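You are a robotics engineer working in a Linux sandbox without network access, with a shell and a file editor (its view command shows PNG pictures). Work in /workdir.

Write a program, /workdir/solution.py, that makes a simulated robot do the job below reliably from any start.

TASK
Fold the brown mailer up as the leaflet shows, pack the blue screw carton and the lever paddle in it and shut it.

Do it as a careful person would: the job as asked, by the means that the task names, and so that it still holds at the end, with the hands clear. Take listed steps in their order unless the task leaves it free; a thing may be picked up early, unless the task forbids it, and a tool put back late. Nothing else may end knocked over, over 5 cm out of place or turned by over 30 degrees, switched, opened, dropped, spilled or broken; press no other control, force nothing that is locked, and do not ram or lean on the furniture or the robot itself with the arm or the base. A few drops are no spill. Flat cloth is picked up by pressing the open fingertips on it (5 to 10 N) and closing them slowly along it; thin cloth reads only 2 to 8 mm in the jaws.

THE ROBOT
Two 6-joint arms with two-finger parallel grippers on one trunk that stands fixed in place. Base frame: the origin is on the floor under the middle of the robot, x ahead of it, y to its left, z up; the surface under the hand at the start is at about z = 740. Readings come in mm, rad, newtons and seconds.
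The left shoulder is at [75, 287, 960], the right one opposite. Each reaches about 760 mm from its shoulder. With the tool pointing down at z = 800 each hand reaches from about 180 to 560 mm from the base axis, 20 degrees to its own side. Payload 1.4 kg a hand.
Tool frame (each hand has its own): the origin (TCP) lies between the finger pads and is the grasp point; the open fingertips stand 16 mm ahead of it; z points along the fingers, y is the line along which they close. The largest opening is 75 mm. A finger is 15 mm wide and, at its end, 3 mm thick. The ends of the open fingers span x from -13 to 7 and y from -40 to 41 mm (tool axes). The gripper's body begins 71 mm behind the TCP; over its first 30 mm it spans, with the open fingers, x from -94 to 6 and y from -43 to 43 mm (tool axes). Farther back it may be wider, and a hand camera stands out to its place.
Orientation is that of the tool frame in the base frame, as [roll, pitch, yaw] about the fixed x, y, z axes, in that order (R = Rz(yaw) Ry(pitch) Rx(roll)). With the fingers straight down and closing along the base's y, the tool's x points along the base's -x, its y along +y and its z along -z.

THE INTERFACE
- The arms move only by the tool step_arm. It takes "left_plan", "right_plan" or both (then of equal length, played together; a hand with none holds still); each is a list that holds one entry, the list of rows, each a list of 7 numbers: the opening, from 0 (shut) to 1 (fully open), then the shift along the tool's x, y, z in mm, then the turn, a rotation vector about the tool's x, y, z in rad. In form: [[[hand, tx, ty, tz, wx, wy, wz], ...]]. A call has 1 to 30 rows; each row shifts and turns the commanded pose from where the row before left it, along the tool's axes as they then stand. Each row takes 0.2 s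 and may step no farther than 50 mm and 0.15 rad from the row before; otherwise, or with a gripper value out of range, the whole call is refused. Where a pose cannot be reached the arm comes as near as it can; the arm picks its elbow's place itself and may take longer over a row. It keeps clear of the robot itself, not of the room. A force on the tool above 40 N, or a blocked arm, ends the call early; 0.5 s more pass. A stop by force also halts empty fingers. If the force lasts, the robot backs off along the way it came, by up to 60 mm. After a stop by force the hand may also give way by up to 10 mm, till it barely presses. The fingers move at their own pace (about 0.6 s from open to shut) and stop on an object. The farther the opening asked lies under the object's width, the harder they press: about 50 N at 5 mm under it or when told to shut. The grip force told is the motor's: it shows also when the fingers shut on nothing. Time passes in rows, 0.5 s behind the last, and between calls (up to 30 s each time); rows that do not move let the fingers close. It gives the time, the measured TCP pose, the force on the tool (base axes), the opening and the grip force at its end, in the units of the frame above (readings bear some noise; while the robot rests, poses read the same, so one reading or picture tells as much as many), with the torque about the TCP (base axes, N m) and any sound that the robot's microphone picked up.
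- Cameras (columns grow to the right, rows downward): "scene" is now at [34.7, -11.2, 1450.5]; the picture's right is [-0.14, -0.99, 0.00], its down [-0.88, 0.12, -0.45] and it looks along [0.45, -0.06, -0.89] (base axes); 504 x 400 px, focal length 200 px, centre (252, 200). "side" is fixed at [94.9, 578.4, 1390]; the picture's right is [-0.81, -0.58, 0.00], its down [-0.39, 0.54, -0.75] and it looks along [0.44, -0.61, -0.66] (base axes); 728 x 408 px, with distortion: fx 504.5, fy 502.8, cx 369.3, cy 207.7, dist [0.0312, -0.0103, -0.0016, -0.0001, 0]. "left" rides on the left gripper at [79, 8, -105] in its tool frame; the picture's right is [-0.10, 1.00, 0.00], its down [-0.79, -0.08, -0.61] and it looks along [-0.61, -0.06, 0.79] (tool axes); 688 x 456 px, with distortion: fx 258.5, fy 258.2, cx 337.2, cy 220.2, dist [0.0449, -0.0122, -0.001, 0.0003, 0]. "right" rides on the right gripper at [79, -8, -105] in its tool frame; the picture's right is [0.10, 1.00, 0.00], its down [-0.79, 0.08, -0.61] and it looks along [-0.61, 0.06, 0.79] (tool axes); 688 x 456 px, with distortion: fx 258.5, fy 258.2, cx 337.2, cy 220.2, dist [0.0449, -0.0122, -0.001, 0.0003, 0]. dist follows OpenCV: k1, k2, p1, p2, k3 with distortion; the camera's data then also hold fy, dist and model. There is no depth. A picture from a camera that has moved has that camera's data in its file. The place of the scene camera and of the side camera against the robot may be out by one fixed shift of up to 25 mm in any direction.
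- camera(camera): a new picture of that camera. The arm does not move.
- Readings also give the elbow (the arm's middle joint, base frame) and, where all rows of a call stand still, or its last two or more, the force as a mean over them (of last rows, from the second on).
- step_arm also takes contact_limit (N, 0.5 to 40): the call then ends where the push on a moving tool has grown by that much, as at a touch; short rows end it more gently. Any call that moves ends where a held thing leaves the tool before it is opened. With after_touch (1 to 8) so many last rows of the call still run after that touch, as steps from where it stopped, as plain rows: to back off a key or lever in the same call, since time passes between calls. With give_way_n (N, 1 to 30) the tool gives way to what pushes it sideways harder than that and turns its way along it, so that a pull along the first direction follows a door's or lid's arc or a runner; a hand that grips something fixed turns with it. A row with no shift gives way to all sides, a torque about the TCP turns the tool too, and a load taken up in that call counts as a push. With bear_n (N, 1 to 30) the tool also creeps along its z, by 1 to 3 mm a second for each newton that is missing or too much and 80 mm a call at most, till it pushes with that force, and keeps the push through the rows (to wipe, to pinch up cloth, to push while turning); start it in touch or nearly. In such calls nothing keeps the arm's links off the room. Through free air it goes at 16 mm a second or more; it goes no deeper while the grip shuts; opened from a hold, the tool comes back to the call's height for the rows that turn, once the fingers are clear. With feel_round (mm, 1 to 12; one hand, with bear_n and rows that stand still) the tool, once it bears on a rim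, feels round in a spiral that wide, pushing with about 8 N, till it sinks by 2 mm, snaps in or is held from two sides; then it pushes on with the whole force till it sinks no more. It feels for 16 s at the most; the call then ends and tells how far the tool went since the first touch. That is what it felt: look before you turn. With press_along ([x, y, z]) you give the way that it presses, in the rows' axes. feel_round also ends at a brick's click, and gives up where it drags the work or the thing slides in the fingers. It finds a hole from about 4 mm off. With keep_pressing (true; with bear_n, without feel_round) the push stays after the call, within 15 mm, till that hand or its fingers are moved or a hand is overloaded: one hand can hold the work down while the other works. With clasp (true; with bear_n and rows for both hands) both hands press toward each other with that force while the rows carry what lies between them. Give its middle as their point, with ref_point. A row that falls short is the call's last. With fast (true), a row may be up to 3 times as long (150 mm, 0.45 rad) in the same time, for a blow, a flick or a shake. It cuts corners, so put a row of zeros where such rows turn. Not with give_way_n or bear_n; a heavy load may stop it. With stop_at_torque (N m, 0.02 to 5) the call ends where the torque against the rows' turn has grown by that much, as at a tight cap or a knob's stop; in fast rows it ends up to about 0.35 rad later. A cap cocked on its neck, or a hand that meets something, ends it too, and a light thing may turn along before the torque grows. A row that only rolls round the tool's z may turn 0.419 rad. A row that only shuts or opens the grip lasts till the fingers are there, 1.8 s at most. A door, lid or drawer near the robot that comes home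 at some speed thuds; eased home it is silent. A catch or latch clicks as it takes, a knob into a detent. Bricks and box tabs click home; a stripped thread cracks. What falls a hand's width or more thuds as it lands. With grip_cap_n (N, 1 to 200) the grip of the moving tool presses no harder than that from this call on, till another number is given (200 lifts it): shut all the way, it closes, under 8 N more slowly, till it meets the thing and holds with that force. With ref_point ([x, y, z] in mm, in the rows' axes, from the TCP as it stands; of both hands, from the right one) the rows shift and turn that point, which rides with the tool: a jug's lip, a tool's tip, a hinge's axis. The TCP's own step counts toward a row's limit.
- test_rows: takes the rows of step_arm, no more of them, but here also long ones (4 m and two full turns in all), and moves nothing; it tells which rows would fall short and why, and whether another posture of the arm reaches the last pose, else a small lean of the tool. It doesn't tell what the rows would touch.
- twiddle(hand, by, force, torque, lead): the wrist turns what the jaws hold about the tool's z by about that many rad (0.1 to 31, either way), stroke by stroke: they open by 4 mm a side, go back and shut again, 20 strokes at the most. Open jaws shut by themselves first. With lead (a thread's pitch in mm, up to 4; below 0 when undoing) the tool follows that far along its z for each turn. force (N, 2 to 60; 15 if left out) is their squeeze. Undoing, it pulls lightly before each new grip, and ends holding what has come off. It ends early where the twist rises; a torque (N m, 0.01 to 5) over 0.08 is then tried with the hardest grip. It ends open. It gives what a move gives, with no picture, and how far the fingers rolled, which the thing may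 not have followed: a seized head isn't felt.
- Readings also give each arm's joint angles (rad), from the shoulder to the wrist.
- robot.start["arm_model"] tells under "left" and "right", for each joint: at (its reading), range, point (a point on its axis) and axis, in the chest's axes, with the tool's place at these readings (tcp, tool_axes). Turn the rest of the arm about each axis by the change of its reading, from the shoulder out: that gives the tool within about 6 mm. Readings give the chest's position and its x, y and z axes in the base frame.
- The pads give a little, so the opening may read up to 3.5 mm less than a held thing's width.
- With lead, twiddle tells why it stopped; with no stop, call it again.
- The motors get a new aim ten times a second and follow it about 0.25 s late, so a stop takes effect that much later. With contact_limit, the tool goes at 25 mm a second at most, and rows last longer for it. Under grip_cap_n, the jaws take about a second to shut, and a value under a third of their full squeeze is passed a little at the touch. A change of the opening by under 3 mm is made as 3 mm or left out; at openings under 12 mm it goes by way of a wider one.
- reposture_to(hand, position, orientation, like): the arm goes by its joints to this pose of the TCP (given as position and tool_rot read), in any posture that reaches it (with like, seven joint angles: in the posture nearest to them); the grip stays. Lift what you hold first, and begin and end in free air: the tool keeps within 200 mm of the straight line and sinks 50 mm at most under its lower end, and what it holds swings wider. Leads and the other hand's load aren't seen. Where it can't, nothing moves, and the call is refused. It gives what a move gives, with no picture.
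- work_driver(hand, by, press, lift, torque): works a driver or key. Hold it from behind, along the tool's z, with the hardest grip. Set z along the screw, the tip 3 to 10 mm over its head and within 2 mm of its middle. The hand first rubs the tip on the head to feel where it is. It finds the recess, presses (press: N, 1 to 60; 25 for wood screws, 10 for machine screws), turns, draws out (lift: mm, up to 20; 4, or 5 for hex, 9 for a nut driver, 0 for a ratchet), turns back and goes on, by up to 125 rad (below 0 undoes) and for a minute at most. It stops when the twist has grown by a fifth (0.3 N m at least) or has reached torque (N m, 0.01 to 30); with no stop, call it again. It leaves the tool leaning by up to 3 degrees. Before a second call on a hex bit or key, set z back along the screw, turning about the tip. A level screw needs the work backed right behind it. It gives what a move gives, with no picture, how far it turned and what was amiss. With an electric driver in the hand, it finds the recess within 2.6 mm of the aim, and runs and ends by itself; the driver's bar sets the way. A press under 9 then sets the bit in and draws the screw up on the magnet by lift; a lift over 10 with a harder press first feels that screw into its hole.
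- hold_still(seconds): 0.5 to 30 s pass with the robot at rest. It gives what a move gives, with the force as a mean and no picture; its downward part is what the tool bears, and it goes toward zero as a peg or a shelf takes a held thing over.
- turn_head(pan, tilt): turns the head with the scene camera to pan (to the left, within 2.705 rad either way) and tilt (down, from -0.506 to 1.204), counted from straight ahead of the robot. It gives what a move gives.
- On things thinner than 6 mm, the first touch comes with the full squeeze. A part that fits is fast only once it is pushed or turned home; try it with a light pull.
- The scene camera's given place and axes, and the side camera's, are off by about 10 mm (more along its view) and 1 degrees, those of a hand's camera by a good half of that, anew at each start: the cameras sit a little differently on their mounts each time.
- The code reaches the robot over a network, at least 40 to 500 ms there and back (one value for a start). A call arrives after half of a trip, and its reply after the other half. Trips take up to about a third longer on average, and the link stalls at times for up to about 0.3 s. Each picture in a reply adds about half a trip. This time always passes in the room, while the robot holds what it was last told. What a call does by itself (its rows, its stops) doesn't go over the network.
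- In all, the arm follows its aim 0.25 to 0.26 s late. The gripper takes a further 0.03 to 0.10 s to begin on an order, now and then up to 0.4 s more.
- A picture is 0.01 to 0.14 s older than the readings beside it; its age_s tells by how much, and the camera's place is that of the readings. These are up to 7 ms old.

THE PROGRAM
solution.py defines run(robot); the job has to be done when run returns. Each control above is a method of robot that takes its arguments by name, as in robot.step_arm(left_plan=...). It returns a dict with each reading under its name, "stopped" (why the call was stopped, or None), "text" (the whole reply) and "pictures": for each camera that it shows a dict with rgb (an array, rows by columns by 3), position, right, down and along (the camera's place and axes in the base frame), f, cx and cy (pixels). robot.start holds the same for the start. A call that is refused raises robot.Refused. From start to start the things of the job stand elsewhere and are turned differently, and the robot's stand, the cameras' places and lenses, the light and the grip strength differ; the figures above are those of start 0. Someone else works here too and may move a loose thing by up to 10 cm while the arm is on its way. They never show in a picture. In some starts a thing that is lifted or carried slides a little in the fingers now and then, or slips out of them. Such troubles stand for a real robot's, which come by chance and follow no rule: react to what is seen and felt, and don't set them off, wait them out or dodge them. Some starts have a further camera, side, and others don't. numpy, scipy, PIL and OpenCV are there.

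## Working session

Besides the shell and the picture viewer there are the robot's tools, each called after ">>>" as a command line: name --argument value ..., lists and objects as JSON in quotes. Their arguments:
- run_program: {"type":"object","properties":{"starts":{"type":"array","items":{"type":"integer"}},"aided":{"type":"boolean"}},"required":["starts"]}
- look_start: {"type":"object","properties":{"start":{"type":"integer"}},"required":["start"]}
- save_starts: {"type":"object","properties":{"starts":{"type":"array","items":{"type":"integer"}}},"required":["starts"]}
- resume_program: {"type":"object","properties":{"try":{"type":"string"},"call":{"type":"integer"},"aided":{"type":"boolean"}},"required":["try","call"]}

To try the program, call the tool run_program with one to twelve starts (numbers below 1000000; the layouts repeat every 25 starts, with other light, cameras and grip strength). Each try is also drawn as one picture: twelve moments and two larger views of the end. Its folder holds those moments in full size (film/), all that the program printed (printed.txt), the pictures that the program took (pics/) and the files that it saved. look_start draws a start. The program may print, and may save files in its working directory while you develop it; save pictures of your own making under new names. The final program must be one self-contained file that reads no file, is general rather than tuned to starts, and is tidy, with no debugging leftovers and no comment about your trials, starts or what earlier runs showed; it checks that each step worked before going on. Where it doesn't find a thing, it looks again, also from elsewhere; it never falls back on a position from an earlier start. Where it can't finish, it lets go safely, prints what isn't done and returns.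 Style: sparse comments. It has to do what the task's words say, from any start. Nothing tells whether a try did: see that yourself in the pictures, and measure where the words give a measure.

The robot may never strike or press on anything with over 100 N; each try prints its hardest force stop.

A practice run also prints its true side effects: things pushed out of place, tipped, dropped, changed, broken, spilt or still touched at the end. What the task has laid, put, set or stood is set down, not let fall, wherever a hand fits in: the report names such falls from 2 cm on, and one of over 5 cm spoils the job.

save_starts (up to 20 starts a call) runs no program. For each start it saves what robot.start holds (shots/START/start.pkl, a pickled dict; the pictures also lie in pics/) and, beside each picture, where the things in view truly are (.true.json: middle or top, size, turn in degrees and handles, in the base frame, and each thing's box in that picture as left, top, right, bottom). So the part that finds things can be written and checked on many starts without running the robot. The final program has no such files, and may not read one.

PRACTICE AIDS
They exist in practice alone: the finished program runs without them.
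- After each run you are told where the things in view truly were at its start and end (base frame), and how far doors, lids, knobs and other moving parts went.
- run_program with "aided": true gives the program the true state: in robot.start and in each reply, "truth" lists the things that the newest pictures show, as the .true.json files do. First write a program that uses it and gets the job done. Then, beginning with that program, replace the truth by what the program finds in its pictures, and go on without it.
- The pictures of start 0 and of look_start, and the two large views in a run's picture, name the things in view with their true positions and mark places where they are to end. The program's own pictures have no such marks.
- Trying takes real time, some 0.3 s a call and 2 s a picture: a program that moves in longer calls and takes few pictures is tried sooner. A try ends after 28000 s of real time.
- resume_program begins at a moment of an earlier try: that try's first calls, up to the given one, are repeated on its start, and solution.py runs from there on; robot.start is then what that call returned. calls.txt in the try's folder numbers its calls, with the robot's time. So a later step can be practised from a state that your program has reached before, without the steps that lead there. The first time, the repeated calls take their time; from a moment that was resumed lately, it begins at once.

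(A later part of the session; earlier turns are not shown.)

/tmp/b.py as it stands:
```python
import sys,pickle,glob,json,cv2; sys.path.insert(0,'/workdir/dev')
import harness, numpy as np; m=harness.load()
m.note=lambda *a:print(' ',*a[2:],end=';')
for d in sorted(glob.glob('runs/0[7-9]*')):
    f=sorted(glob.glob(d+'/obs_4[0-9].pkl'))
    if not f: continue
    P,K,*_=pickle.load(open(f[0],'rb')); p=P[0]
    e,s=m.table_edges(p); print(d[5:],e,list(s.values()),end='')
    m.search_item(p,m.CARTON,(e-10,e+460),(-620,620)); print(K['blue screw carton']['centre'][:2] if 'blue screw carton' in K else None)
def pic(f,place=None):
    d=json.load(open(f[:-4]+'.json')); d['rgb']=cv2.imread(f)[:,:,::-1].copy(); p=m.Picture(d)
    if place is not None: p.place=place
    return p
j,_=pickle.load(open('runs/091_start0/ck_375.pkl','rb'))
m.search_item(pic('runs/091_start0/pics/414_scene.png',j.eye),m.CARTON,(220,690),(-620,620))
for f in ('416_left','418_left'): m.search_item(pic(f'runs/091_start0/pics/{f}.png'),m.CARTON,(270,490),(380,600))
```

```bash
cd /workdir && cat dev/p4_hands.py dev/p3_scout.py dev/run_part.py dev/harness.py; cat res.sh full.py side.sh
```

```text
# ---------------------------------------------------------------- what the hands do with card

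def down(force):
    return np.array([0, 0, -float(force), 0, 0, 0])


class Fork:
    """Poses of a hand whose jaws open across a crease: u runs along the flat flap, z out of the card."""

    def __init__(self, arm, frame, way=None, pitch=0):
        self.arm, self.frame, self.pitch = arm, frame, pitch
        self.floor = CARD / 2 + 5.5 * abs(np.sin(np.radians(pitch)))
        self.way = way or (1 if wrap(yaw_of(frame) - arm.bearing(frame[:3, 3])) < 0 else -1)
        self.force = arm.strength(self(0, 0, 0, 70), 25)

    def __call__(self, u, z, lean=0, width=0, pitch=None, along=0):
        """The inner fingertip at (u, z); lean points the fingers outward."""
        a = np.radians(lean)
        spot = [u + width / 2 * np.cos(a), self.way * along, z + width / 2 * np.sin(a)]
        return self.frame @ pose(spot, facing(90 * self.way, self.pitch if pitch is None else pitch, -self.way * lean))

    def weight(self, T, downward, inward, offset):
        """A push, in shares of the full one, that acts that far toward the inner finger."""
        force = -self.force * (downward * UP + inward * self.frame[:3, 0])
        return np.r_[force, np.cross(T[:3, 1] * self.way * offset, force)]


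class Hands(Scout):
    def rise(self, arm, height=70):
        self.follow({arm: [arm.near(raised(arm.tip(), z)) for z in (0, 4, 15, 40, height)]})

    def pinch(self, arm, force, what, least=0.8, most=9):
        """Shuts the jaws, and tells by their opening that the thing is between them."""
        self.jaws({arm: 0}, grip_cap_n=force)
        dbg('pinched ' + what, arm, None)
        if DRY[0]: arm.opening = least + 2
        if not least < arm.opening < most:
            raise Failed(f"the jaws missed the {what}")

    def hold(self, arm, T, force=30):
        """Pins the card to the table with the shut fingers."""
        self.travel({arm: raised(T, 70)}, grips={arm: [0]}, grip_cap_n=200)
        self.move({arm: raised(T, 7)}, step=18, free=False)
        self.follow({arm: [raised(T, h) for h in (4, 1, 0, 0)]}, push={arm: [down(f) for f in (0, 3, 7, 10)]})
        self.bear(arm, arm.strength(T, force))

    def release(self, arm, height=60):
        arm.press = 0
        self.follow({arm: [arm.near(raised(arm.tip(), z)) for z in (0, 6, 16, 35, height)]}, push={arm: [down(f) for f in (8, 0, 0, 0, 0)]})

    def unhand(self, arm, opening):
        """Stops pressing and opens the jaws."""
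        arm.press = 0
        T = arm.tip()
        self.follow({arm: [T] * 4 + [raised(T, 1)] * 2}, grips={arm: [arm.grip] * 3 + [opening]})

    def let_go(self, arm, opening=0.35, height=70):
        self.unhand(arm, opening)
        self.rise(arm, height)

    def lift(self, arm, fork, length, tops):
        """Squeezes a flat flap from crease to edge and tips it up, stroke by stroke; tells whether the last one held it."""
        u, before = max(-8, length - 70), self.box
        self.travel({arm: raised(fork(u, fork.floor, -2.3, 75), 70)}, grips={arm: [1]}, grip_cap_n=200)
        if self.observe() > 25:
            raise Failed("the mailer has been moved")
        fork.frame = self.box @ inv(before) @ fork.frame
        note('lift', fork.pitch, fork.force)
        fork = self.plant(arm, fork, u)
        for top in tops:
            self.squeeze(arm, fork, length - u - 2)
            if DRY[0]: arm.opening = 64
            before, after = arm.opening, self.stroke(arm, fork, top)
            if after < 47:  # the flap stands steep between the jaws
                break
        self.rise(arm, 95)
        return after > before - 11

    def plant(self, arm, fork, u):
        """Stands the open fingers astride a flap with the weight on the inner one, just behind the crease."""
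        T = fork(u, fork.floor, -2.3, 75)
        self.move({arm: raised(T, 6)}, step=15, free=False, exact=1.5)
        self.follow({arm: [raised(T, h) for h in (3, 0, 0)]}, push={arm: [fork.weight(T, f, 0, 0) for f in (0.05, 0.25, 0.55)]})
        for _ in range(2):
            self.follow({arm: [arm.tip()]}, push={arm: fork.weight(T, 1, 0.1, 22)})
        return Fork(arm, arm.tip() @ inv(T) @ fork.frame @ pose([u, 0, 0]), fork.way, fork.pitch)

    def squeeze(self, arm, fork, width):
        """Shuts the jaws on the flap's edge; where the outer finger passes over it, tilts the hand further."""
        for lean in (-2.5, -4.5, -6.5):
            T = fork(0, fork.floor, lean, width)
            self.follow({arm: [T]}, push={arm: fork.weight(T, 1, 0.14, 0.3 * width)}, grips={arm: [0]}, grip_cap_n=0.44 * fork.force, rest=3)
            note('squeeze', lean, arm.opening)
            if arm.opening > 40 or DRY[0]:
                return
            self.spread(arm, fork, 0, lean - 2)
        raise Failed("the jaws slip over the flap's edge")

    def spread(self, arm, fork, lean, end):
        """Opens the jaws and rolls the hand from lean to end, all on the inner fingertip."""
        widths = np.r_[np.linspace(arm.opening, 75, 2 + int((75 - arm.opening) / 20))[1:], 75]
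        path = [fork(0, fork.floor, lean, w) for w in widths] + [fork(0, fork.floor, a, 75) for a in np.linspace(lean, end, 2 + int(lean / 7))[1:]]
        self.follow({arm: path}, push={arm: [fork.weight(T, 0.85, 0, 30) for T in path]}, grips={arm: widths / 75}, grip_cap_n=200)

    def stroke(self, arm, fork, top):
        """Tips a squeezed flap up by rolling the hand over the inner finger, lets go and rolls back; gives its last width."""
        width = arm.opening
        path = [fork(0, fork.floor, a, width) for a in [0, 4, 9, *np.linspace(15, top, 2 + int((top - 15) / 7))]]
        self.follow({arm: path}, push={arm: [fork.weight(T, 1, 0.16, width / 2) for T in path]}, grips={arm: [(width - 14) / 75]})
        dbg('stroke', arm, fork.frame)
        width = arm.opening
        self.spread(arm, fork, top, -2.3)
        return width

    def sweep(self, arm, crease, stations, orient, stiffness, step=14, rest=1):
        """Pushes a flap round its crease; a station is (place along the crease, angle, radius).

        orient is the hand's orientation, or one for each station.
        """
        turns = [pose(R=R) for R in np.broadcast_to(orient, (len(stations), 3, 3))]
        path, pushes = [], []
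        for a, b, A, B in zip(stations, stations[1:], turns, turns[1:]):
            length = max(abs(b[0] - a[0]), np.radians(abs(b[1] - a[1])) * b[2], abs(b[2] - a[2]))
            count = 1 + int(max(length / step, gap(A, B)[1] / 0.12))
            rub = 0.3 * np.clip((b[2] - a[2]) / 10, -1, 1)
            for t in np.arange(1, count + 1) / count:
                along, angle, radius = np.add(a, t * np.subtract(b, a))
                c, s = np.cos(np.radians(angle)), np.sin(np.radians(angle))
                path.append(pose(apply(crease, [radius * c, along, radius * s]), between(A, B, t)[:3, :3]))
                force = stiffness * np.clip(10 + angle, 0, 29 + 0.4 * angle) / radius * (b[1] > a[1])
                pushes.append(crease[:3, :3] @ [-s + rub * c, 0, c + rub * s] * force)
        self.follow({arm: path}, push={arm: pushes}, rest=rest)

    def polar(self, arm, crease):
        x, _, z = apply(inv(crease), arm.tip()[:3, 3])
        return np.degrees(np.arctan2(z, x)) % 360, np.hypot(x, z)

    def flatten(self, arm, crease, goal=163):
        """Bears down on a wall that leans over the floor, so that it springs back no further than upright."""
        for share in (0.7, 1, 1, 1, 1):
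            angle = np.radians(self.polar(arm, crease)[0])
            way = crease[:3, :3] @ [-np.sin(angle), 0, np.cos(angle)]
            self.follow({arm: [arm.tip()]}, push={arm: share * arm.strength(arm.tip(), 26) * way}, rest=2)
            dbg(f'flatten {np.round(self.polar(arm, crease))}', arm, crease)
            if self.polar(arm, crease)[0] > goal:
                break

    def trace(self, forks, stations, step=12, **options):
        """Takes the inner fingertips through stations: a fork's six numbers, then the push along u and z."""
        rows = []
        for a, b in zip(stations, stations[1:]):
            change = np.subtract(b, a)
            count = 1 + int(max(np.abs(change[:6]) / [step, step, 7, 16, 7, step]))
            rows += [a + change * k / count for k in range(1, count + 1)]
        self.follow({fork.arm: [fork(*row[:6]) for row in rows] for fork in forks},
                    push={fork.arm: [fork.frame[:3, :3] @ [row[6], 0, row[7]] for row in rows] for fork in forks},
                    grips={fork.arm: [row[3] / 75 for row in rows] for fork in forks}, **options)


# ---------------------------------------------------------------- keeping track

# Where a hand looks from: the spot it looks at, its height, and the swing, lean and sway of its fingers.
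STATIONS = [(-60, 110, 150, 0, 0, 0), (-40, 60, 110, 50, 5, -20), (0, 30, 130, 95, 10, 10), (0, -40, 70, 30, 25, 15),
            (-70, 0, 100, -20, -10, -10), (-30, 30, 140, -60, 10, 15), (20, 90, 90, -95, 20, -10), (-40, 120, 60, -20, 30, 0),
            (-90, 20, 60, -50, 5, 15)]


class Scout(Rig):
    """Knows where the mailer is and how its creases stand, and calibrates the arms and the scene camera on it."""

    def __init__(self, robot):
        super().__init__(robot)
        self.box = self.eye = self.edge = self.sides = None
        self.angles, self.slack = {}, set()
        self.views, self.tips, self.empty, self.places = [], {}, {}, {}

    def at(self, x, y, z, heading=0, pitch=0, roll=0):
        """A fingertip pose in the box's frame; heading counts from the direction of the lid."""
        return self.box @ pose([x, y, z], facing(90 + heading, pitch, roll))

    def slant(self, spot, azimuth=0, lean=0, heading=0):
        """A fingertip pose in the box's frame, the fingers leant toward azimuth; both angles count left from the lid's way."""
        toward = about(UP, 90 + azimuth)
        return self.box @ pose(spot, toward @ about([0, -1, 0], lean) @ toward.T @ facing(90 + heading))

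    def hinge(self, name, along=0):
        return self.box @ folded(self.angles)[PANELS[name][0]] @ CREASES[name][0] @ pose([0, along, 0])

    def parked(self, arm):
        return pose([270, arm.side * 450, 960], facing(arm.side * 10))

    def park(self, *arms):
        self.travel({arm: [arm.above(arm.goal, max(150, arm.goal[2, 3] - TABLE)), self.parked(arm)] for arm in arms or self.arms})

    def scene(self):
        picture = self.look()
        if self.eye is not None:
            picture.place = self.eye
        return picture

    def find_blank(self):
        self.park()
        for pan, tilt in ((0, 1.1), (0.25, 1.0), (-0.25, 1.0)):
            self.take(self.robot.turn_head(pan=pan, tilt=tilt))
            picture = self.look()
            blank = search_blank(picture)
            if blank is not None:
                self.box = fit_mailer([picture], blank, {}, {}, 20, [0]).box
                return True

    def observe(self, loose=None, hands=()):
        """Updates the mailer's place and the loose creases, given with how many degrees each may be off; tells how far it had moved."""
        pictures, before = [self.scene(), *map(self.look, hands)], self.box
        free = {**dict.fromkeys(self.slack, 8), **(loose or {})}
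        fits = [fit_mailer(pictures, *scan_mailer(pictures, self.box, self.angles, free, shift), free, 8, [0] + [1.5] * len(hands))
                for shift in (0.1, 6, 35)]
        fit = max(fits, key=lambda f: f.share - moved(before, f.box) / 2000)
        report(self, pictures, fit, loose)
        if fit.share < 0.2:
            raise Failed("the mailer is not in sight")
        self.box = fit.box
        self.angles.update({name: fit.angles[name] for name in loose or ()})
        return moved(before, self.box)

    def viewpoint(self, arm, target, height, swing, lean, sway):
        """A pose from which the hand's camera sees the target above its own fingers."""
        spot = target + height * UP
        for _ in range(4):
            T = arm.leaning(spot, arm.bearing(spot) + arm.side * swing, lean, arm.side * sway)
            camera = T @ pose(-TIP) @ arm.mount
            ray = camera[:3, :3] @ [0, -0.3, 1]
            spot = spot + 0.8 * (target - camera[:3, 3] - ray * (target[2] - camera[2, 3]) / ray[2])
            spot[0] = max(spot[0], 260)
        return T

    def survey(self, arm):
        """One hand looks at the flat blank from several sides."""
        middle, pictures = apply(self.box, [0, 50, 0]), []
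        for dx, dy, *station in STATIONS:
            self.travel({arm: self.viewpoint(arm, middle + [dx, arm.side * dy, 0], *station)}, grips={arm: [1]})
            pictures.append(self.look(arm))
        self.park(arm)
        starts, views = [self.box @ pose([x, y, 0]) for x in (-60, -30, 0, 30, 60) for y in (-60, -30, 0, 30, 60)], []
        blank = max((fit_mailer(pictures[:1], B, {}, {}, 20, [0], (30, 20, 12, 8, 4)) for B in starts), key=lambda f: f.share).box
        for picture in pictures:
            fit = fit_mailer([picture], blank, {}, {}, 0, [15], (30, 20, 12, 8, 4, 3, 3))
            if fit.share > 0.25:
                views.append((picture, inv(blank) @ fit.cameras[0], np.linalg.inv(fit.covariance[3:, 3:]), 0))
        self.tips[arm] = fingertip_pixels(pictures)
        return views

    def calibrate(self):
        views = self.survey(self.left) + self.survey(self.right)
        if self.observe() > 3 or len(views) < 14 or any(tips is None for tips in self.tips.values()):
            return False
        (blank,), misfit = calibrate(self.arms, views, self.tips, [self.box])
        note("calibration", np.round(misfit, 1), *(np.round(a.cal, 1) for a in self.arms))
        picture = self.look()
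        picture.place = blank @ inv(self.box) @ picture.place
        self.eye = picture.place = fit_mailer([picture], blank, {}, {}, 0, [12]).cameras[0]
        self.box, (self.edge, self.sides), self.views = blank, table_edges(picture), views
        for arm in self.arms:
            arm.goal = arm.tip()
        return True

    def find_item(self, item):
        """Looks for an item on the table: from the head, then from each hand."""
        self.park()
        bounds = (self.edge - 10, self.edge + 460), (-620, 620)
        place = search_item(self.scene(), item, *bounds)
        for arm in self.arms:
            for x, y in ((120, 450), (300, 380), (200, 150)):
                if place is None:
                    target = np.array([self.edge + x, arm.side * y, TABLE])
                    self.travel({arm: self.viewpoint(arm, target, 260, 0, 10, 0)}, grips={arm: [1]})
                    place = search_item(self.look(arm), item, *bounds)
                    self.park(arm)
        if place is None:
            raise Failed(f"the {item.name} is not in sight")
        self.places[item.name] = place
        return place


def run(robot):
    job = Job(robot)
    steps = job.steps()
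    try:
        while steps:
            job.ensure(*steps[0])
            steps.pop(0)
    except Exception as error:
        with suppress(Exception):
            job.let_all_go()
        print(f"Stopped: {error}. Not done:", "; ".join(dict.fromkeys(step[0] for step in steps)))
    else:
        print("The mailer is folded, packed and shut.")
"""dev only: builds the program from its parts, adds checkpoints, logging and debug pictures"""
import os, sys, pickle, types, glob, time, traceback
import numpy as np
np.set_printoptions(precision=1,suppress=True,linewidth=220)
def load():
    m=types.ModuleType('prog'); sys.modules['prog']=m; m.note=note; m.dbg=dbg; m.mark=mark; m.DRY=DRY; m.report=report; m.shot=shot
    for f in sorted(glob.glob('/workdir/dev/p[0-9]_*.py')): exec(compile(open(f).read(),f,'exec'),m.__dict__)
    return m
LOG=[None]
def note(*a):
    s=' '.join(str(round(float(x),1)) if isinstance(x,(float,np.floating)) else str(x) for x in a)
    if LOG[0] is None: print(s)
    else: LOG[0].write(s+'\n'); LOG[0].flush()
class Wrap:
    def __init__(s,robot,n=0): s.r=robot; s.n=n; s.start=robot.start; s.Refused=robot.Refused; s.truth=robot.start.get('truth'); s.last=__import__('collections').defaultdict(int,robot.start); s.T={}
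    def __getattr__(s,k):
        f=getattr(s.r,k)
        def g(**kw):
            prev=s.last; t=time.time(); r=f(**kw); s.n+=1; a=s.T.setdefault(k,[0,0,0]); a[0]+=1; a[1]+=time.time()-t; a[2]+=r.get('time_s',s.last.get('time_s',0))-s.last.get('time_s',0); TIMES.update(s.T)
            if r.get('truth'): s.truth=r['truth']; KNOW.update({t['name']:t for t in r['truth']})
            if 'time_s' in r: s.last=r
            for key in r:
                if key not in KNOWN and key!='stops so far' and not key.startswith('stopped') and not key.startswith(('left_','right_')) and 'joints allow' not in key: note('  [',s.n,key,':',r[key],']')
            if r.get('stopped'): note('  [',s.n,'STOPPED',r['stopped'][:70],'forces before',prev['left_contact_force'],prev['right_contact_force'],'after',r['left_contact_force'],r['right_contact_force'],']')
            return r
        return g
KNOWN={'stopped','text','time_s','chest position','chest axes','head pan, tilt','truth','pictures','taken'}
def short(n): return n.replace('brown mailer ','').replace('right ','R').replace('left ','L').replace(' wall','').replace('front ear','fe').replace('back ear','be').replace('lid wing','wing')
def state(job,tag='',cams=('scene',)):
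    """takes pictures (so the truth is fresh) and logs the true angles"""
    if DRY[0]: return {}
    T={t['name']:t for t in job.robot.truth or []} if not cams else {}
    for c in cams:
        p=job.look({'left':job.left,'right':job.right}.get(c)); SHOTS.append((f'{job.robot.n} {tag}',p.rgb,c))
        for t in job.robot.truth or []: T[t['name']]=t
        KNOW.update({t['name']:t for t in job.robot.truth or []})
        pickle.dump(([p],dict(KNOW),job.box,dict(job.angles),None,getattr(job,'gauge',None),set(job.slack)),open(f'obs_{job.robot.n}.pkl','wb'))
    m=T.get('brown mailer',{})
    D=sys.modules['prog'].inv(job.box)@true_box(job) if m else np.eye(4)
    return f"#{job.robot.n} {tag} | box {D[0,3]:.0f} {D[1,3]:.0f} {sys.modules['prog'].yaw_of(D):.0f}"+(f" tilt {m.get('tilt')}" if m.get('tilt') else '')+' | '+line()
SHOTS=[]; KNOW={}; TIMES={}
def sheet():
    import cv2
    if not SHOTS: return
    ims=[]
    for tag,rgb,c in SHOTS:
        rgb=np.asarray(rgb)
        if c=='scene': rgb=rgb[90:290,110:394]
        elif c!='side': rgb=rgb[60:340,130:544]
        im=cv2.resize(rgb,(560,380),interpolation=cv2.INTER_CUBIC); im=(255*(im/255.)**0.8).astype(np.uint8)
        cv2.putText(im,tag,(5,20),0,0.6,(255,255,0),2); ims.append(im)
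    for k in range(0,len(ims),12):
        P=ims[k:k+12]; P+=[P[0]*0]*(-len(P)%3)
        cv2.imwrite(f'sheet{k//12}.jpg',np.vstack([np.hstack(P[i:i+3]) for i in range(0,len(P),3)])[:,:,::-1],[1,88])
def mark(job,name):
    if DRY[0]: return
    w=job.robot; job.robot=None
    for v in job.views: v[0].cache=v[0].small=None
    V=job.views; job.views=V if name in('cal',) else []
    pickle.dump((job,w.n),open(f'ck_{w.n}.pkl','wb')); job.robot=w; job.views=V
    note('==',name,'call',w.n,'t',w.last.get('time_s'))
def begin(robot,m,ck=None):
    LOG[0]=open('log.txt','w')
    if ck is None: job=m.Job(Wrap(robot))
    else: job,n=pickle.load(open(glob.glob(f'/workdir/runs/{ck[0]:03d}_*{ck[2] if ck[2:] else str()}/ck_{ck[1]}.pkl')[0],'rb')); job.robot=Wrap(robot,n)
    JOB[0]=job; return job
JOB=[None]
def guard(f):
    def run(robot):
        t=time.time()
        try: f(robot)
        except Exception: note(traceback.format_exc()[-900:])
        finally: sheet(); JOB[0] and mark(JOB[0],'end'); note('real s',time.time()-t,{k:np.round(v) for k,v in TIMES.items()})
    return run
DRY=[False]; ROWS=[0]; TRACE=[]

def dbg(tag,arm=None,frame=None,cams=()):
    """logs true angles and the arm's tip (and tilt) in a frame"""
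    j=JOB[0]; m=sys.modules['prog']
    if DRY[0]: return
    T=state(j,tag,cams)
    if arm is not None:
        F=m.inv(j.box if frame is None else frame); P=F@arm.tip(); G=F@arm.goal; r=lambda v:' '.join(f'{x:.0f}' for x in v)
        T+=f" | tip {r(P[:3,3])} off {r(P[:3,3]-G[:3,3])} F {r(F[:3,:3]@(np.linalg.solve(arm.jacobian(arm.q,m.TIP)[1].T,arm.lag()*m.STIFFNESS*1000))[:3])} o{arm.opening:.0f} g{j.robot.last[arm.name+'_grip_force']:.0f}"
    note(T)
def true(name,default=0):
    return next((t['now'] for n,t in KNOW.items() if short(n)==name),default)
KEY={'front':'front wall','back':'back wall','lid':'lid','tuck':'tuck flap'}
for s_,w_ in ((1,'right'),(-1,'left')):
    KEY.update({('front ear',s_):w_+' front ear',('back ear',s_):w_+' back ear',('wing',s_):w_+' lid wing',('outer',s_):w_+' outer wall',('rim',s_):w_+' wall top',('inner',s_):w_+' inner wall'})
def true_box(job):
    m=sys.modules['prog']; b=KNOW['brown mailer']; return getattr(job,'gauge',np.eye(4))@m.flat(*b['centre'][:2],b['yaw'])
def gauge(job):
    m=sys.modules['prog']
    if 'brown mailer' in KNOW:
        job.gauge=np.eye(4); job.gauge=job.box@m.inv(true_box(job)); note('gauge',job.box[:2,3]-KNOW['brown mailer']['centre'][:2],m.yaw_of(job.gauge),'edge',job.edge)
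def report(job,pictures,fit,loose):
    m=sys.modules['prog']; n=job.robot.n
    for p in pictures: p.cache=p.small=None
    pickle.dump((pictures,dict(KNOW),job.box,dict(job.angles),loose,getattr(job,'gauge',None),set(job.slack)),open(f'obs_{n}.pkl','wb'))
    SHOTS.append((f'{n} obs',pictures[0].rgb,'scene'))
    if 'brown mailer' not in KNOW: return note(f'#{n} obs',fit.box[:2,3],m.yaw_of(fit.box),'share',int(fit.share*100),{k:round(fit.angles[k]) for k in loose or ()})
    D=m.inv(true_box(job))@fit.box; M=m.inv(job.box)@fit.box
    note(f'#{n} obs err',D[:2,3],m.yaw_of(D),'moved',M[:2,3],m.yaw_of(M),'share',int(fit.share*100),' '.join(f"{short(KEY[k])}:{fit.angles[k]:.0f}/{true(short(KEY[k])):.0f}" for k in loose or ()),'|',line())
def line():
    return ' '.join(f"{short(n)}={t['now']:.0f}" for n,t in sorted(KNOW.items()) if 'now' in t and abs(t['now'])>1.5 and abs(t['now']-LASTLINE.get(n,0))>1.5 and not LASTLINE.update({n:t['now']}))
LASTLINE={}
def shot(job,arm):
    if DRY[0]: return
    p=job.look(arm); SHOTS.append((f'{job.robot.n} shot',p.rgb,arm.name)); pickle.dump(([p],dict(KNOW),job.box,dict(job.angles),None,getattr(job,'gauge',None),set(job.slack)),open(f'obs_{job.robot.n}.pkl','wb'))
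WANT={2:{'front':24},4:{'tuck flap':10},5:{'back':66},6:{'front':70},8:{'Lbe':60,'Lfe':60},9:{'Rbe':60,'Rfe':60},10:{'Rwall top':74},11:{'Lwall top':74},14:{'Lwing':95,'Rwing':95}}
SHOW={2:['front'],3:['front'],4:['tuck flap'],5:['back','lid'],6:['front','back'],7:['front','back'],8:['Lbe','Lfe','back','front'],9:['Rbe','Rfe','back','front'],10:['Rwall top','Rinner','Router'],11:['Lwall top','Linner','Louter','Rwall top'],14:['Lwing','Rwing','tuck flap','lid'],15:['lid','tuck flap','Lwing','Rwing']}
def go(j,first=-1,last=99,strict=True):
    """runs the job's steps first..last; stops where the truth shows a failure"""
    if first<0: j.ensure(*j.steps()[0]); j.ensure(*j.steps()[1]); gauge(j); mark(j,'cal')
    for k,step in enumerate(j.steps()[2:],-4):
        k=k if k>1 else (k+4)/5
        if first<=k<=last:
            note('STEP',k); j.ensure(*step)
            note('END',f"{k}@{j.robot.last['time_s']:.0f}",*[f'{true(n):.0f}' for n in SHOW.get(k,())])
            for n,v in WANT.get(k,{}).items():
                if strict and KNOW and true(n)<v: return note('ABORT',n,true(n))
#!/bin/bash
# res.sh RUN CALL START FIRST [LAST]
sed "s/j=begin(robot,m); go(j)/j=begin(robot,m,($1,$2,$3)); go(j,$4,${5:-99})/" full.py > solution.py
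import sys; sys.path.insert(0,'/workdir/dev')
from harness import *
m=load(); globals().update({k:v for k,v in m.__dict__.items() if k[0]!='_'})
@guard
def run(robot):
    j=begin(robot,m); go(j)
#!/bin/bash
for r in "$@"; do echo == $r; grep -E "^(#[0-9]+ (over|in|press [0-9]+ [0-9]+ [0-9]+ [0-9]+ lean|pinched side)|FAILED|  \[ [0-9]+ (heard|STOPPED stopped in row [0-9]+ \(\w+ hand\): the force))" runs/$r/log.txt | sed 's/wall top/rim/g; s/| box -\?[01] -\?[01] -\?[01] |//; s/ 200 / /' | cut -c1-135 | head -${N:-60}; done
```

```bash
cd /workdir && N=100 ./side.sh 100_start16 100_start18 | cut -c1-150
```

```text
== 100_start16
#272 over  Rbe=90 Rfe=90 Rinner=79 Router=90 Rrim=16 | tip -17 27 64 off -4 -3 -2 F -7 11 -7 o50 g0
#273 in  Rinner=125 | tip -12 27 22 off 3 -6 -1 F -5 5 -18 o50 g0
#274 press 12 2 0 0 lean -22   | tip -11 28 24 off 2 1 4 F -7 4 -23 o50 g0
#275 press 18 7 0 4 lean -19  Rinner=121 Rrim=22 | tip -10 26 22 off -0 -2 2 F -17 16 -28 o50 g0
#276 press 20 12 0 4 lean -17  Rbe=92 Rfe=91 Rinner=84 Rrim=64 | tip -13 26 20 off -5 -0 2 F -20 14 -26 o50 g2
#277 press 20 13 0 2 lean -15  Rinner=82 | tip -12 26 19 off 2 -0 2 F -23 16 -29 o51 g4
#278 press 20 13 0 0 lean -14   | tip -12 27 19 off 3 1 3 F -23 13 -33 o51 g5
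#281 pinched side wall | box 0 -2 1 | back=88 Rbe=90 Rinner=121 Rrim=58 | tip 88 28 24 off -2 -3 -4 F 7 -6 7 o8 g33
#282 press 8 0 0 0 lean -1 | box 0 -2 1 |  | tip -4 27 22 off 1 -1 2 F -2 6 -18 o8 g33
#283 press 16 2 2 0 lean 1 | box 0 -2 1 | Rrim=60 | tip -2 27 21 off 2 0 2 F -1 6 -24 o8 g33
#284 press 23 5 3 0 lean 2 | box 0 -2 1 | Rinner=119 | tip 2 24 15 off 5 -3 -3 F -4 6 -29 o8 g34
  [ 285 heard : click, click ]
#286 pinched side wall | box -2 -2 1 | Lbe=72 Rfe=90 Rinner=95 Rrim=85 | tip 87 29 18 off -3 -2 -2 F -7 11 -5 o8 g57
#287 press 23 5 3 0 lean 1 | box -2 -2 1 | Rinner=90 Rrim=90 | tip -0 26 9 off 6 -3 -5 F -7 7 -29 o9 g5
#294 pinched side wall  front=88 | tip 90 -3 26 off 0 -3 -4 F 1 1 -5 o9 g25
#316 over  Lbe=90 Lfe=90 Linner=55 Louter=90 Lrim=27 | tip -20 -31 71 off -8 -1 6 F -11 -7 -5 o50 g0
#317 in  Linner=128 Lrim=24 | tip -9 -22 13 off 7 11 -11 F -2 4 -10 o50 g0
#318 press 12 2 0 0 lean -22   | tip -9 -19 10 off 0 3 -0 F -4 -1 -17 o50 g0
#319 press 18 7 0 4 lean -21 | box 2 -1 1 | Linner=130 Lrim=23 | tip -12 -18 8 off -5 1 2 F -18 -10 -20 o50 g2
#320 press 20 12 0 4 lean -20 | box 3 -1 1 | Lbe=93 Lfe=93 Linner=127 Lrim=26 | tip -15 -17 8 off -5 0 4 F -26 -9 -26 o51 g5
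#321 press 20 13 0 2 lean -20 | box 3 0 1 |  | tip -16 -18 9 off -0 -1 4 F -27 -10 -27 o51 g6
#322 press 20 13 0 0 lean -20 | box 3 0 1 |  | tip -16 -18 9 off 2 -0 3 F -24 -9 -31 o51 g7
#324 pinched side wall | box 14 3 1 tilt 1 | Lbe=90 Lfe=90 Linner=122 Lrim=57 | tip -92 23 13 off -1 -8 -1 F 1 -0 3 o40 g56
FAILED roll the left side the jaws missed the side wall
#333 pinched side wall  Rinner=92 | tip 89 -3 27 off -0 -3 -3 F 2 0 -5 o9 g37
#341 over  Lfe=88 Linner=79 Louter=79 | tip -12 -25 60 off 1 5 -6 F -10 -5 -3 o50 g0
#342 in | box 2 4 -2 | back=91 Lbe=112 Linner=104 Louter=86 Lrim=17 | tip -22 -39 40 off -6 -6 17 F -5 -2 -15 o51 g6
#343 press 12 2 0 0 lean -29 | box 2 4 -2 |  | tip -23 -38 39 off -0 1 1 F -3 1 -14 o51 g5
#348 press 18 7 0 4 lean -25 | box 2 5 -2 | Lbe=90 Linner=86 Lrim=47 | tip -26 -34 28 off -5 5 -6 F -9 -3 -14 o50 g0
#349 press 20 12 0 4 lean -22 | box 2 5 -2 | Lfe=90 Linner=74 Louter=90 Lrim=62 | tip -30 -35 27 off -5 -1 2 F -14 -7 -21 o50 g1
#350 press 20 13 0 2 lean -20 | box 2 5 -2 | Lbe=99 Lfe=97 Lrim=76 | tip -31 -35 25 off -1 -1 2 F -21 -8 -23 o51 g3
#351 press 20 13 0 0 lean -19 | box 2 5 -2 | Linner=71 | tip -31 -36 26 off 3 -1 3 F -23 -9 -30 o51 g5
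#353 pinched side wall | box 2 4 -2 | Lbe=90 Lfe=90 Linner=118 Lrim=62 | tip -87 28 30 off 3 -3 -1 F -11 -7 9 o8 g53
#354 press 8 0 0 0 lean -3 | box 2 4 -2 |  | tip -7 -26 25 off -1 2 -1 F 2 -2 -12 o9 g6
#355 press 16 2 2 0 lean -3 | box 2 4 -2 | Linner=112 Lrim=68 | tip -7 -25 16 off 0 2 -7 F 4 2 -13 o9 g4
#356 press 23 5 3 0 lean -3 | box 2 4 -2 | Linner=102 Lrim=78 | tip -7 -21 11 off 0 4 -2 F 2 -1 -27 o9 g3
  [ 357 heard : click, click ]
#358 pinched side wall | box 2 4 -2 | Linner=99 Lrim=82 | tip -87 27 17 off 3 -4 2 F -7 -5 7 o9 g57
#359 press 23 5 3 0 lean -2 | box 2 4 -2 |  | tip -7 -20 9 off -1 7 -4 F 1 -2 -27 o10 g6
== 100_start18
  [ 99 STOPPED stopped in row 1 (left hand): the force on the tool passed its limit a forces before [-4.4, -1.6, 27.1] [-1.5, 0.9, 1.0]
#290 over | box -2 -1 0 | Rbe=90 Rfe=90 Rinner=58 Router=90 Rrim=24 | tip -19 34 71 off -6 4 5 F -8 4 -6 o50 g1
#291 in | box -2 0 0 | Rinner=116 | tip -16 36 23 off -0 3 -1 F -2 -7 -10 o51 g0
#292 press 12 2 0 0 lean -23 | box -2 0 0 |  | tip -16 35 22 off 0 -1 1 F -6 2 -22 o51 g0
#293 press 18 7 0 4 lean -22 | box -2 0 0 | Rinner=96 Rrim=44 | tip -18 34 19 off -4 -1 1 F -17 8 -21 o51 g0
#294 press 20 12 0 4 lean -20 | box -2 0 0 | Rinner=76 Rrim=65 | tip -20 34 18 off -3 0 3 F -23 12 -26 o51 g3
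#295 press 20 13 0 2 lean -19 | box -4 0 0 |  | tip -23 35 19 off -2 1 4 F -24 11 -29 o51 g4
#296 press 20 13 0 0 lean -19 | box -4 0 0 |  | tip -23 35 18 off 3 -0 2 F -24 10 -32 o51 g5
#299 pinched side wall | box -6 -5 1 tilt 1 | back=90 Lbe=81 Rinner=119 Rrim=60 | tip 84 33 27 off -6 2 1 F 8 -7 9 o8 g32
#300 press 8 0 0 0 lean -2 | box -4 -6 1 | Lbe=78 | tip -8 30 23 off 1 -2 -0 F -1 4 -17 o8 g32
#301 press 16 2 2 0 lean -2 | box -4 -6 1 |  | tip -8 31 21 off 0 0 1 F -2 4 -24 o8 g32
#302 press 23 5 3 0 lean -1 | box -5 -5 1 |  | tip -6 29 17 off 2 -2 -2 F -1 2 -29 o8 g31
  [ 303 heard : click, click ]
#304 pinched side wall | box -7 -4 1 tilt 1 | Lbe=69 Rinner=94 Rrim=86 | tip 83 33 21 off -7 2 0 F 7 -8 12 o9 g52
#305 press 23 5 3 0 lean -2 | box -6 -4 0 tilt 1 | Rinner=92 Rrim=89 | tip -7 29 12 off 3 -4 -6 F -4 3 -27 o9 g4
#312 pinched side wall | box -5 -0 -1 | front=88 | tip 86 5 32 off -3 5 2 F -0 -3 -6 o9 g30
#337 over  back=87 Lbe=90 Lfe=90 Linner=49 Louter=90 Lrim=35 | tip -16 -28 66 off -4 2 0 F -11 -13 -9 o50 g1
#338 in  Linner=56 Lrim=98 | tip -6 -19 8 off 10 14 -15 F -4 -3 -12 o50 g1
#339 press 12 2 0 0 lean -19   | tip -5 -18 7 off 1 1 2 F -6 -7 -23 o50 g0
#340 press 18 7 0 4 lean -17 | box 2 -0 0 |  | tip -6 -16 4 off -3 2 1 F -17 -14 -25 o50 g2
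#341 press 20 12 0 4 lean -14 | box 5 -1 1 | Linner=60 | tip -9 -15 3 off -4 1 3 F -21 -15 -28 o51 g4
  [ 342 STOPPED stopped in row 3 (left hand): the force on the tool passed its limit a forces before [-9.5, 18.0, 26.2] [0.7, -2.0, 18.
#346 press 20 13 0 2 lean -14 | box 6 -1 1 |  | tip -10 -17 5 off -0 -1 4 F -23 -13 -25 o51 g4
#347 press 20 13 0 0 lean -15 | box 10 -0 1 |  | tip -16 -18 6 off -4 -2 4 F -23 -9 -32 o51 g5
#349 pinched side wall | box 25 10 0 tilt 5 | Lbe=94 Lfe=94 Linner=89 Lrim=78 | tip -66 31 23 off 24 -0 12 F 0 3 2 o42 g52
FAILED roll the left side the jaws missed the side wall
#358 pinched side wall | box -3 -1 -0 |  | tip 88 -0 28 off -2 -0 -2 F 0 -1 -4 o9 g33
#366 over  Linner=52 Lrim=66 | tip -21 -38 76 off -9 -8 11 F -7 -9 -7 o50 g0
#367 in | box -1 4 -2 | Lwing=-7 | tip -22 -67 71 off -6 -34 48 F -6 -6 -19 o50 g0
#368 press 12 2 0 0 lean -32 | box -1 4 -2 |  | tip -23 -68 72 off 0 -1 4 F -5 -5 -18 o50 g0
#369 press 18 7 0 4 lean -28 | box -1 4 -3 |  | tip -24 -67 69 off -3 1 1 F -10 -11 -18 o50 g0
#370 press 20 12 0 4 lean -24 | box -1 4 -3 | Lbe=90 | tip -27 -67 67 off -3 0 1 F -14 -11 -21 o50 g1
#371 press 20 13 0 2 lean -20 | box -1 4 -3 | Lbe=93 | tip -29 -67 65 off 0 -0 1 F -15 -10 -23 o51 g2
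#372 press 20 13 0 0 lean -16 | box -1 4 -3 | Lbe=97 | tip -30 -68 65 off 1 -1 2 F -15 -10 -22 o51 g3
#374 pinched side wall  Lbe=88 Lfe=83 Linner=55 Louter=39 | tip -81 33 75 off 10 2 6 F -10 -6 5 o0 g40
FAILED roll the left side the jaws missed the side wall
#383 pinched side wall | box -3 -0 -0 | Rinner=94 | tip 88 1 31 off -2 1 1 F -2 0 -6 o9 g27
#390 over  Linner=54 Louter=44 Lrim=67 | tip -17 -38 74 off -4 -8 8 F -6 -7 -7 o50 g0
#391 in  Linner=50 Lwing=-5 Lrim=71 | tip -19 -67 69 off -3 -34 46 F -5 -5 -20 o50 g0
#392 press 12 2 0 0 lean -29   | tip -18 -67 69 off 1 0 2 F -4 -4 -19 o50 g0
#393 press 18 7 0 4 lean -24  Lbe=86 | tip -18 -65 64 off -1 2 -1 F -10 -10 -19 o50 g0
#394 press 20 12 0 4 lean -19  Louter=42 Lrim=72 | tip -19 -65 61 off -2 0 1 F -14 -11 -21 o51 g2
#395 press 20 13 0 2 lean -16 | box 1 3 -2 | Lbe=89 lid=-29 | tip -23 -68 62 off -2 -3 4 F -16 -8 -21 o50 g0
#396 press 20 13 0 0 lean -13 | box 1 3 -2 | back=85 Lbe=92 Lwing=6 | tip -24 -69 62 off 1 -1 3 F -18 -10 -23 o50 g0
#398 pinched side wall | box 2 -6 3 | back=87 Lbe=88 Linner=56 Louter=40 Lrim=66 | tip -82 35 73 off 9 4 6 F -9 -8 6 o0 g36
FAILED roll the left side the jaws missed the side wall
#407 pinched side wall | box -5 -2 0 |  | tip 86 -1 29 off -4 -1 -1 F 1 0 -4 o9 g24
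#414 over  Linner=54 Lrim=66 | tip -20 -38 75 off -7 -8 10 F -7 -6 -7 o50 g0
#415 in | box -1 3 -2 | Linner=51 Lwing=-8 Lrim=69 | tip -20 -66 70 off -4 -33 46 F -5 -5 -21 o50 g0
#416 press 12 2 0 0 lean -30 | box -1 3 -3 |  | tip -20 -68 71 off 1 -2 4 F -4 -2 -16 o50 g0
#417 press 18 7 0 4 lean -27 | box -1 4 -3 |  | tip -21 -66 67 off -2 2 -0 F -10 -10 -18 o50 g0
#418 press 20 12 0 4 lean -22 | box -1 4 -3 |  | tip -24 -66 63 off -2 1 -0 F -13 -10 -21 o50 g1
#419 press 20 13 0 2 lean -17 | box -1 4 -3 | Lbe=92 | tip -26 -66 62 off -0 -0 1 F -14 -8 -22 o50 g3
#420 press 20 13 0 0 lean -14 | box -1 4 -3 | Lbe=101 Louter=47 | tip -28 -68 63 off 0 -2 4 F -15 -9 -23 o51 g4
#422 pinched side wall  Lbe=88 Linner=56 Louter=37 Lrim=66 | tip -83 34 74 off 8 3 6 F -8 -6 5 o0 g39
FAILED roll the left side the jaws missed the side wall
#431 pinched side wall | box -2 -0 -1 | Rinner=96 | tip 88 -1 30 off -1 -1 -0 F -3 3 -6 o9 g25
#438 over  Linner=54 Louter=45 Lrim=66 | tip -19 -40 75 off -6 -10 9 F -7 -4 -5 o50 g0
#439 in | box -1 3 -2 | Linner=50 Lwing=-4 Lrim=70 | tip -18 -67 70 off -3 -34 46 F -5 -3 -21 o50 g0
#440 press 12 2 0 0 lean -29 | box -1 3 -2 |  | tip -19 -67 70 off -0 0 3 F -3 -3 -20 o50 g0
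#441 press 18 7 0 4 lean -23 | box -1 3 -2 | Lbe=85 | tip -19 -67 66 off -0 1 -0 F -9 -8 -21 o50 g0
#442 press 20 12 0 4 lean -18 | box -1 3 -2 | Louter=43 | tip -20 -66 63 off -2 1 0 F -14 -10 -22 o50 g2
#443 press 20 13 0 2 lean -14 | box -1 3 -2 | lid=-29 | tip -22 -67 63 off -0 -1 3 F -17 -10 -24 o50 g2
#444 press 20 13 0 0 lean -11 | box -1 3 -2 | Lbe=88 Lwing=6 lid=-31 | tip -23 -69 64 off 2 -2 4 F -18 -10 -25 o50 g0
#446 pinched side wall | box 2 -6 3 | Linner=56 Louter=37 Lrim=67 | tip -83 35 73 off 8 4 4 F -12 -10 5 o0 g38
FAILED roll the left side the jaws missed the side wall
```

```bash
cd /workdir && sed -n 268,302p dev/p5_job.py; cat dev/ed.py; cat b.py; ls runs | tail -20
```

```text
        self.follow({arm: [arm.tip()]}, grips={arm: [0.3]})
        self.rise(arm, height=70)

    def right_wall(self, arm, f, sag):
        """Takes the front or back wall by the ear on this hand's side and turns it upright."""
        s = -arm.side
        hinge = self.box @ pose([0, f * HALF_DEPTH, CARD / 2])
        grip = inv(hinge) @ self.at(s * 90, f * 27, 33, 0, 24 + 6 * f)
        path = [hinge @ pose(R=about([1, 0, 0], -f * a)) @ grip for a in np.linspace(sag, -6, 3 + int(sag / 5))]
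        self.travel({arm: raised(path[0], 55)}, grips={arm: [0.45]})
        self.move({arm: path[0]}, step=18, free=False)
        self.pinch(arm, 14, "ear")
        self.follow({arm: path[1:]}, push={arm: self.box[:3, :3] @ [0, -1.5 * f, -3]}, rest=2)
        dbg('righted', arm, None)

    def lift_side(self, arm):
        """Bends the side flap's end up, so that a finger gets under it."""
        s = -arm.side
        inner, enough = ("inner", s), 11
        for tops in ((28, 30), (30,), (30,), ()):
            if self.angles.get(inner, 0) > enough:
                return
            if not tops:
                raise Failed("the side flap stays flat")
            held = self.lift(arm, Fork(arm, self.hinge(inner, -30 * s), s, 14), 65.3, tops)
            self.slack.add(inner)
            self.angles[inner], enough = 12, 5 if held else 11
            self.observe({inner: 12})

    def lay_side(self, arm):
        """Presses the side flap's end down again where it stands too steep for a finger to lift the flap by it."""
        s = -arm.side
        outer, rim, inner = (self.angles.get((name, s), 0) for name in ("outer", "rim", "inner"))
        if outer < 15 and rim + inner > 36:
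            fork = Fork(arm, self.hinge(("outer", s)), s)
def sub(f,a,b,n=1):
    s=open(f).read(); assert s.count(a)>=1,(f,a); open(f,'w').write(s.replace(a,b) if n==0 else s.replace(a,b,n))
def block(f,start,end,new):
    """replaces from the text start up to (not including) the text end"""
    s=open(f).read(); i=s.index(start); k=s.index(end,i+1) if end else len(s); open(f,'w').write(s[:i]+new+s[k:])
P1,P2,P3,P4,P5=[f'/workdir/dev/{n}.py' for n in ('p1_core','p2_see','p3_scout','p4_hands','p5_job')]
"""b.py [N] : brief logs of the last N runs;  b.py RUN_START STEP[-STEP] [width]: that step's log"""
import sys,glob,os,re,shutil
a=sys.argv[1:]
if a and '_' in a[0]:
    r,s=a[0].split('_'); L=open(f'/workdir/runs/{int(r):03d}_start{s}/log.txt').read().split('\n'); lo,hi=(a[1].split('-')*2)[:2]; k=-1
    for l in L:
        if l.startswith('STEP'): k=float(l.split()[1])
        if float(lo)<=k<=float(hi) and not re.match('STEP|search|lift |real',l): print(l.replace('STOPPED stopped in','STOP').replace('wall top','rim').replace('the held thing left the tool','HELD')[:int(a[2]) if a[2:] else 135])
else:
  for d in sorted(glob.glob('/workdir/runs/*'),key=os.path.getmtime)[-int(a[0] if a else 2):]:
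    out=[]; tries=0; f=0
    L=open(d+'/log.txt').read().split('\n')
    for i,l in enumerate(L):
        if l.startswith('STEP'): tries=f=0
        if l.startswith('==') and not l.startswith('== end'): tries+=1
        if 'STOPPED' in l and 'left the tool' not in l: f+=1
        if l.startswith('END'): (tries>1 or f or ' ' in l[4:] or l[4:6] in ('12','13')) and out.append('['+l[4:]+(f' x{tries}' if tries>1 else '')+(f' F{f}' if f else '')+']')
        if l.startswith(('FAILED','ABORT')): out.append('\n  '+l[:150]+'\n')
        if re.match(r'[\w.]*(Error|Failed|Refused|Overload)\b',l): out.append('\n  '+'\n  '.join(x.strip()[:150] for x in L[i-3:i+1])+'\n')
    print(d.split('/')[-1],' '.join(out))
  os.system('date')
095_start11
095_start12
095_start3
095_start7
095_start8
096_start7
097_start10
097_start13
097_start14
097_start15
097_start3
097_start7
098_start10
099_start10
100_start15
100_start16
100_start17
100_start18
100_start19
100_start20
```

```bash
cd /workdir && python b.py 100_19 0-2 230 | head -70
```

```text
== move the screw carton aside call 43 t 80.7
#50 pinched screw carton | box 0 0 0 |  | tip -293 34 4 off -0 -1 -1 F -0 3 -7 o45 g14
  [ 52 STOP row 3 (left hand): HELD; the comman forces before [1.0, -1.4, -6.4] [-0.8, 1.8, 2.0] after [0.2, 0.2, -0.1] [-0.3, 0.4, -0.2] ]
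FAILED move the screw carton aside the hand has lost its load
#55 set | box 0 0 0 |  | tip -293 35 20 off -0 -0 15 F 8 4 -35 o0 g12
#63 obs err [0.1 0.1] 0.0 moved [0.1 0.1] 0.0 share 91  | 
== move the screw carton aside call 63 t 133.7
#70 pinched screw carton | box -0 -0 -0 |  | tip -291 40 4 off 0 1 -1 F 2 -2 -5 o45 g13
#74 set | box -0 -0 -0 |  | tip -475 252 5 off -0 -1 2 F -1 3 -9 o45 g14
END 0.0@166
== move the lever paddle aside call 78 t 166.4
END 0.2@169
== move the mailer within reach call 80 t 168.7
END 0.4@169
== move the screw carton aside call 80 t 168.7
END 0.6@172
== move the lever paddle aside call 82 t 172.1
END 0.8@174
== move the mailer within reach call 84 t 174.3
END 1.0@174
== lift the front wall call 84 t 174.3
#86 obs err [-0.1  0.2] -0.0 moved [-0.2  0.1] -0.0 share 41  | 
squeeze -2.5 71.2
#92 stroke | box 0 -0 1 | front=38 | tip 26 -0 19 off -4 -0 -1 F -12 14 -28 o69 g8
squeeze -2.5 68.0
#95 stroke | box -1 -2 1 | front=63 | tip 23 -1 22 off -2 -1 -2 F -15 17 -28 o63 g7
squeeze -2.5 58.7
#98 stroke | box -0 -4 1 | front=88 | tip 21 -0 16 off -1 -0 -5 F -11 8 -26 o44 g0
  [ 100 left hand out of reach, approached as far as the arm can : row 2 (row 2: the arm would meet the robot's body; short by 24.0 mm and 0.035 rad) ]
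  [ 101 left hand out of reach, approached as far as the arm can : row 1 (row 1: the arm would meet the robot's body; short by 27.0 mm and 0.017 rad) ]
  [ 102 left hand out of reach, approached as far as the arm can : row 1 (row 1: the arm would meet the robot's body; short by 48.0 mm and 0.035 rad) ]
FAILED lift the front wall left hand out of reach, approached as far as the arm can: row 1 (row 1: the arm would meet the robot's body; short by 48.0 mm and 0.035 rad)
  [ 103 left hand out of reach, approached as far as the arm can : row 5 (row 5: the arm would meet the robot's body; short by 14.0 mm and 0.035 rad) ]
  [ 104 left hand out of reach, approached as far as the arm can : row 2 (row 2: the arm would meet the robot's body; short by 22.0 mm and 0.035 rad) ]
  [ 105 left hand out of reach, approached as far as the arm can : row 1 (row 1: the arm would meet the robot's body; short by 28.0 mm and 0.017 rad) ]
  [ 106 left hand out of reach, approached as far as the arm can : row 1 (row 1: the arm would meet the robot's body; short by 26.0 mm and 0.017 rad) ]
e, rest, chances - 1, **options)
           ~~~~~~~~~~~^^^^^^^^^^^^^^^^^^^^^^^^^^^^^^^^^^^^^^^^^^^^^^^^^^^^^^^^^^^^^^^^^^^^^^^^^^^^^^^^^^^^^^^^^^^^^^^^^^^^^^^^^^^^^^^^^^^^^^^^
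  File "/workdir/dev/p1_core.py", line 357, in follow
    return self.follow({arm: self.line(arm.goal, path, 40) for arm, path in onward.items()}, None, grips, False, rest, chances - 1, **options)
           ~~~~~~~~~~~^^^^^^^^^^^^^^^^^^^^^^^^^^^^^^^^^^^^^^^^^^^^^^^^^^^^^^^^^^^^^^^^^^^^^^^^^^^^^^^^^^^^^^^^^^^^^^^^^^^^^^^^^^^^^^^^^^^^^^^^
  File "/workdir/dev/p1_core.py", line 348, in follow
    self.send(aims, grips, **options)
    ~~~~~~~~~^^^^^^^^^^^^^^^^^^^^^^^^
  File "/workdir/dev/p1_core.py", line 313, in send
    raise Stopped(trouble, origin[-1] + 1 - i)
prog.Stopped: left hand out of reach, approached as far as the arm can: row 1 (row 1: the arm would meet the robot's body; short by 26.0 mm and 0.017 rad)

== end call 106 t 224.2
```

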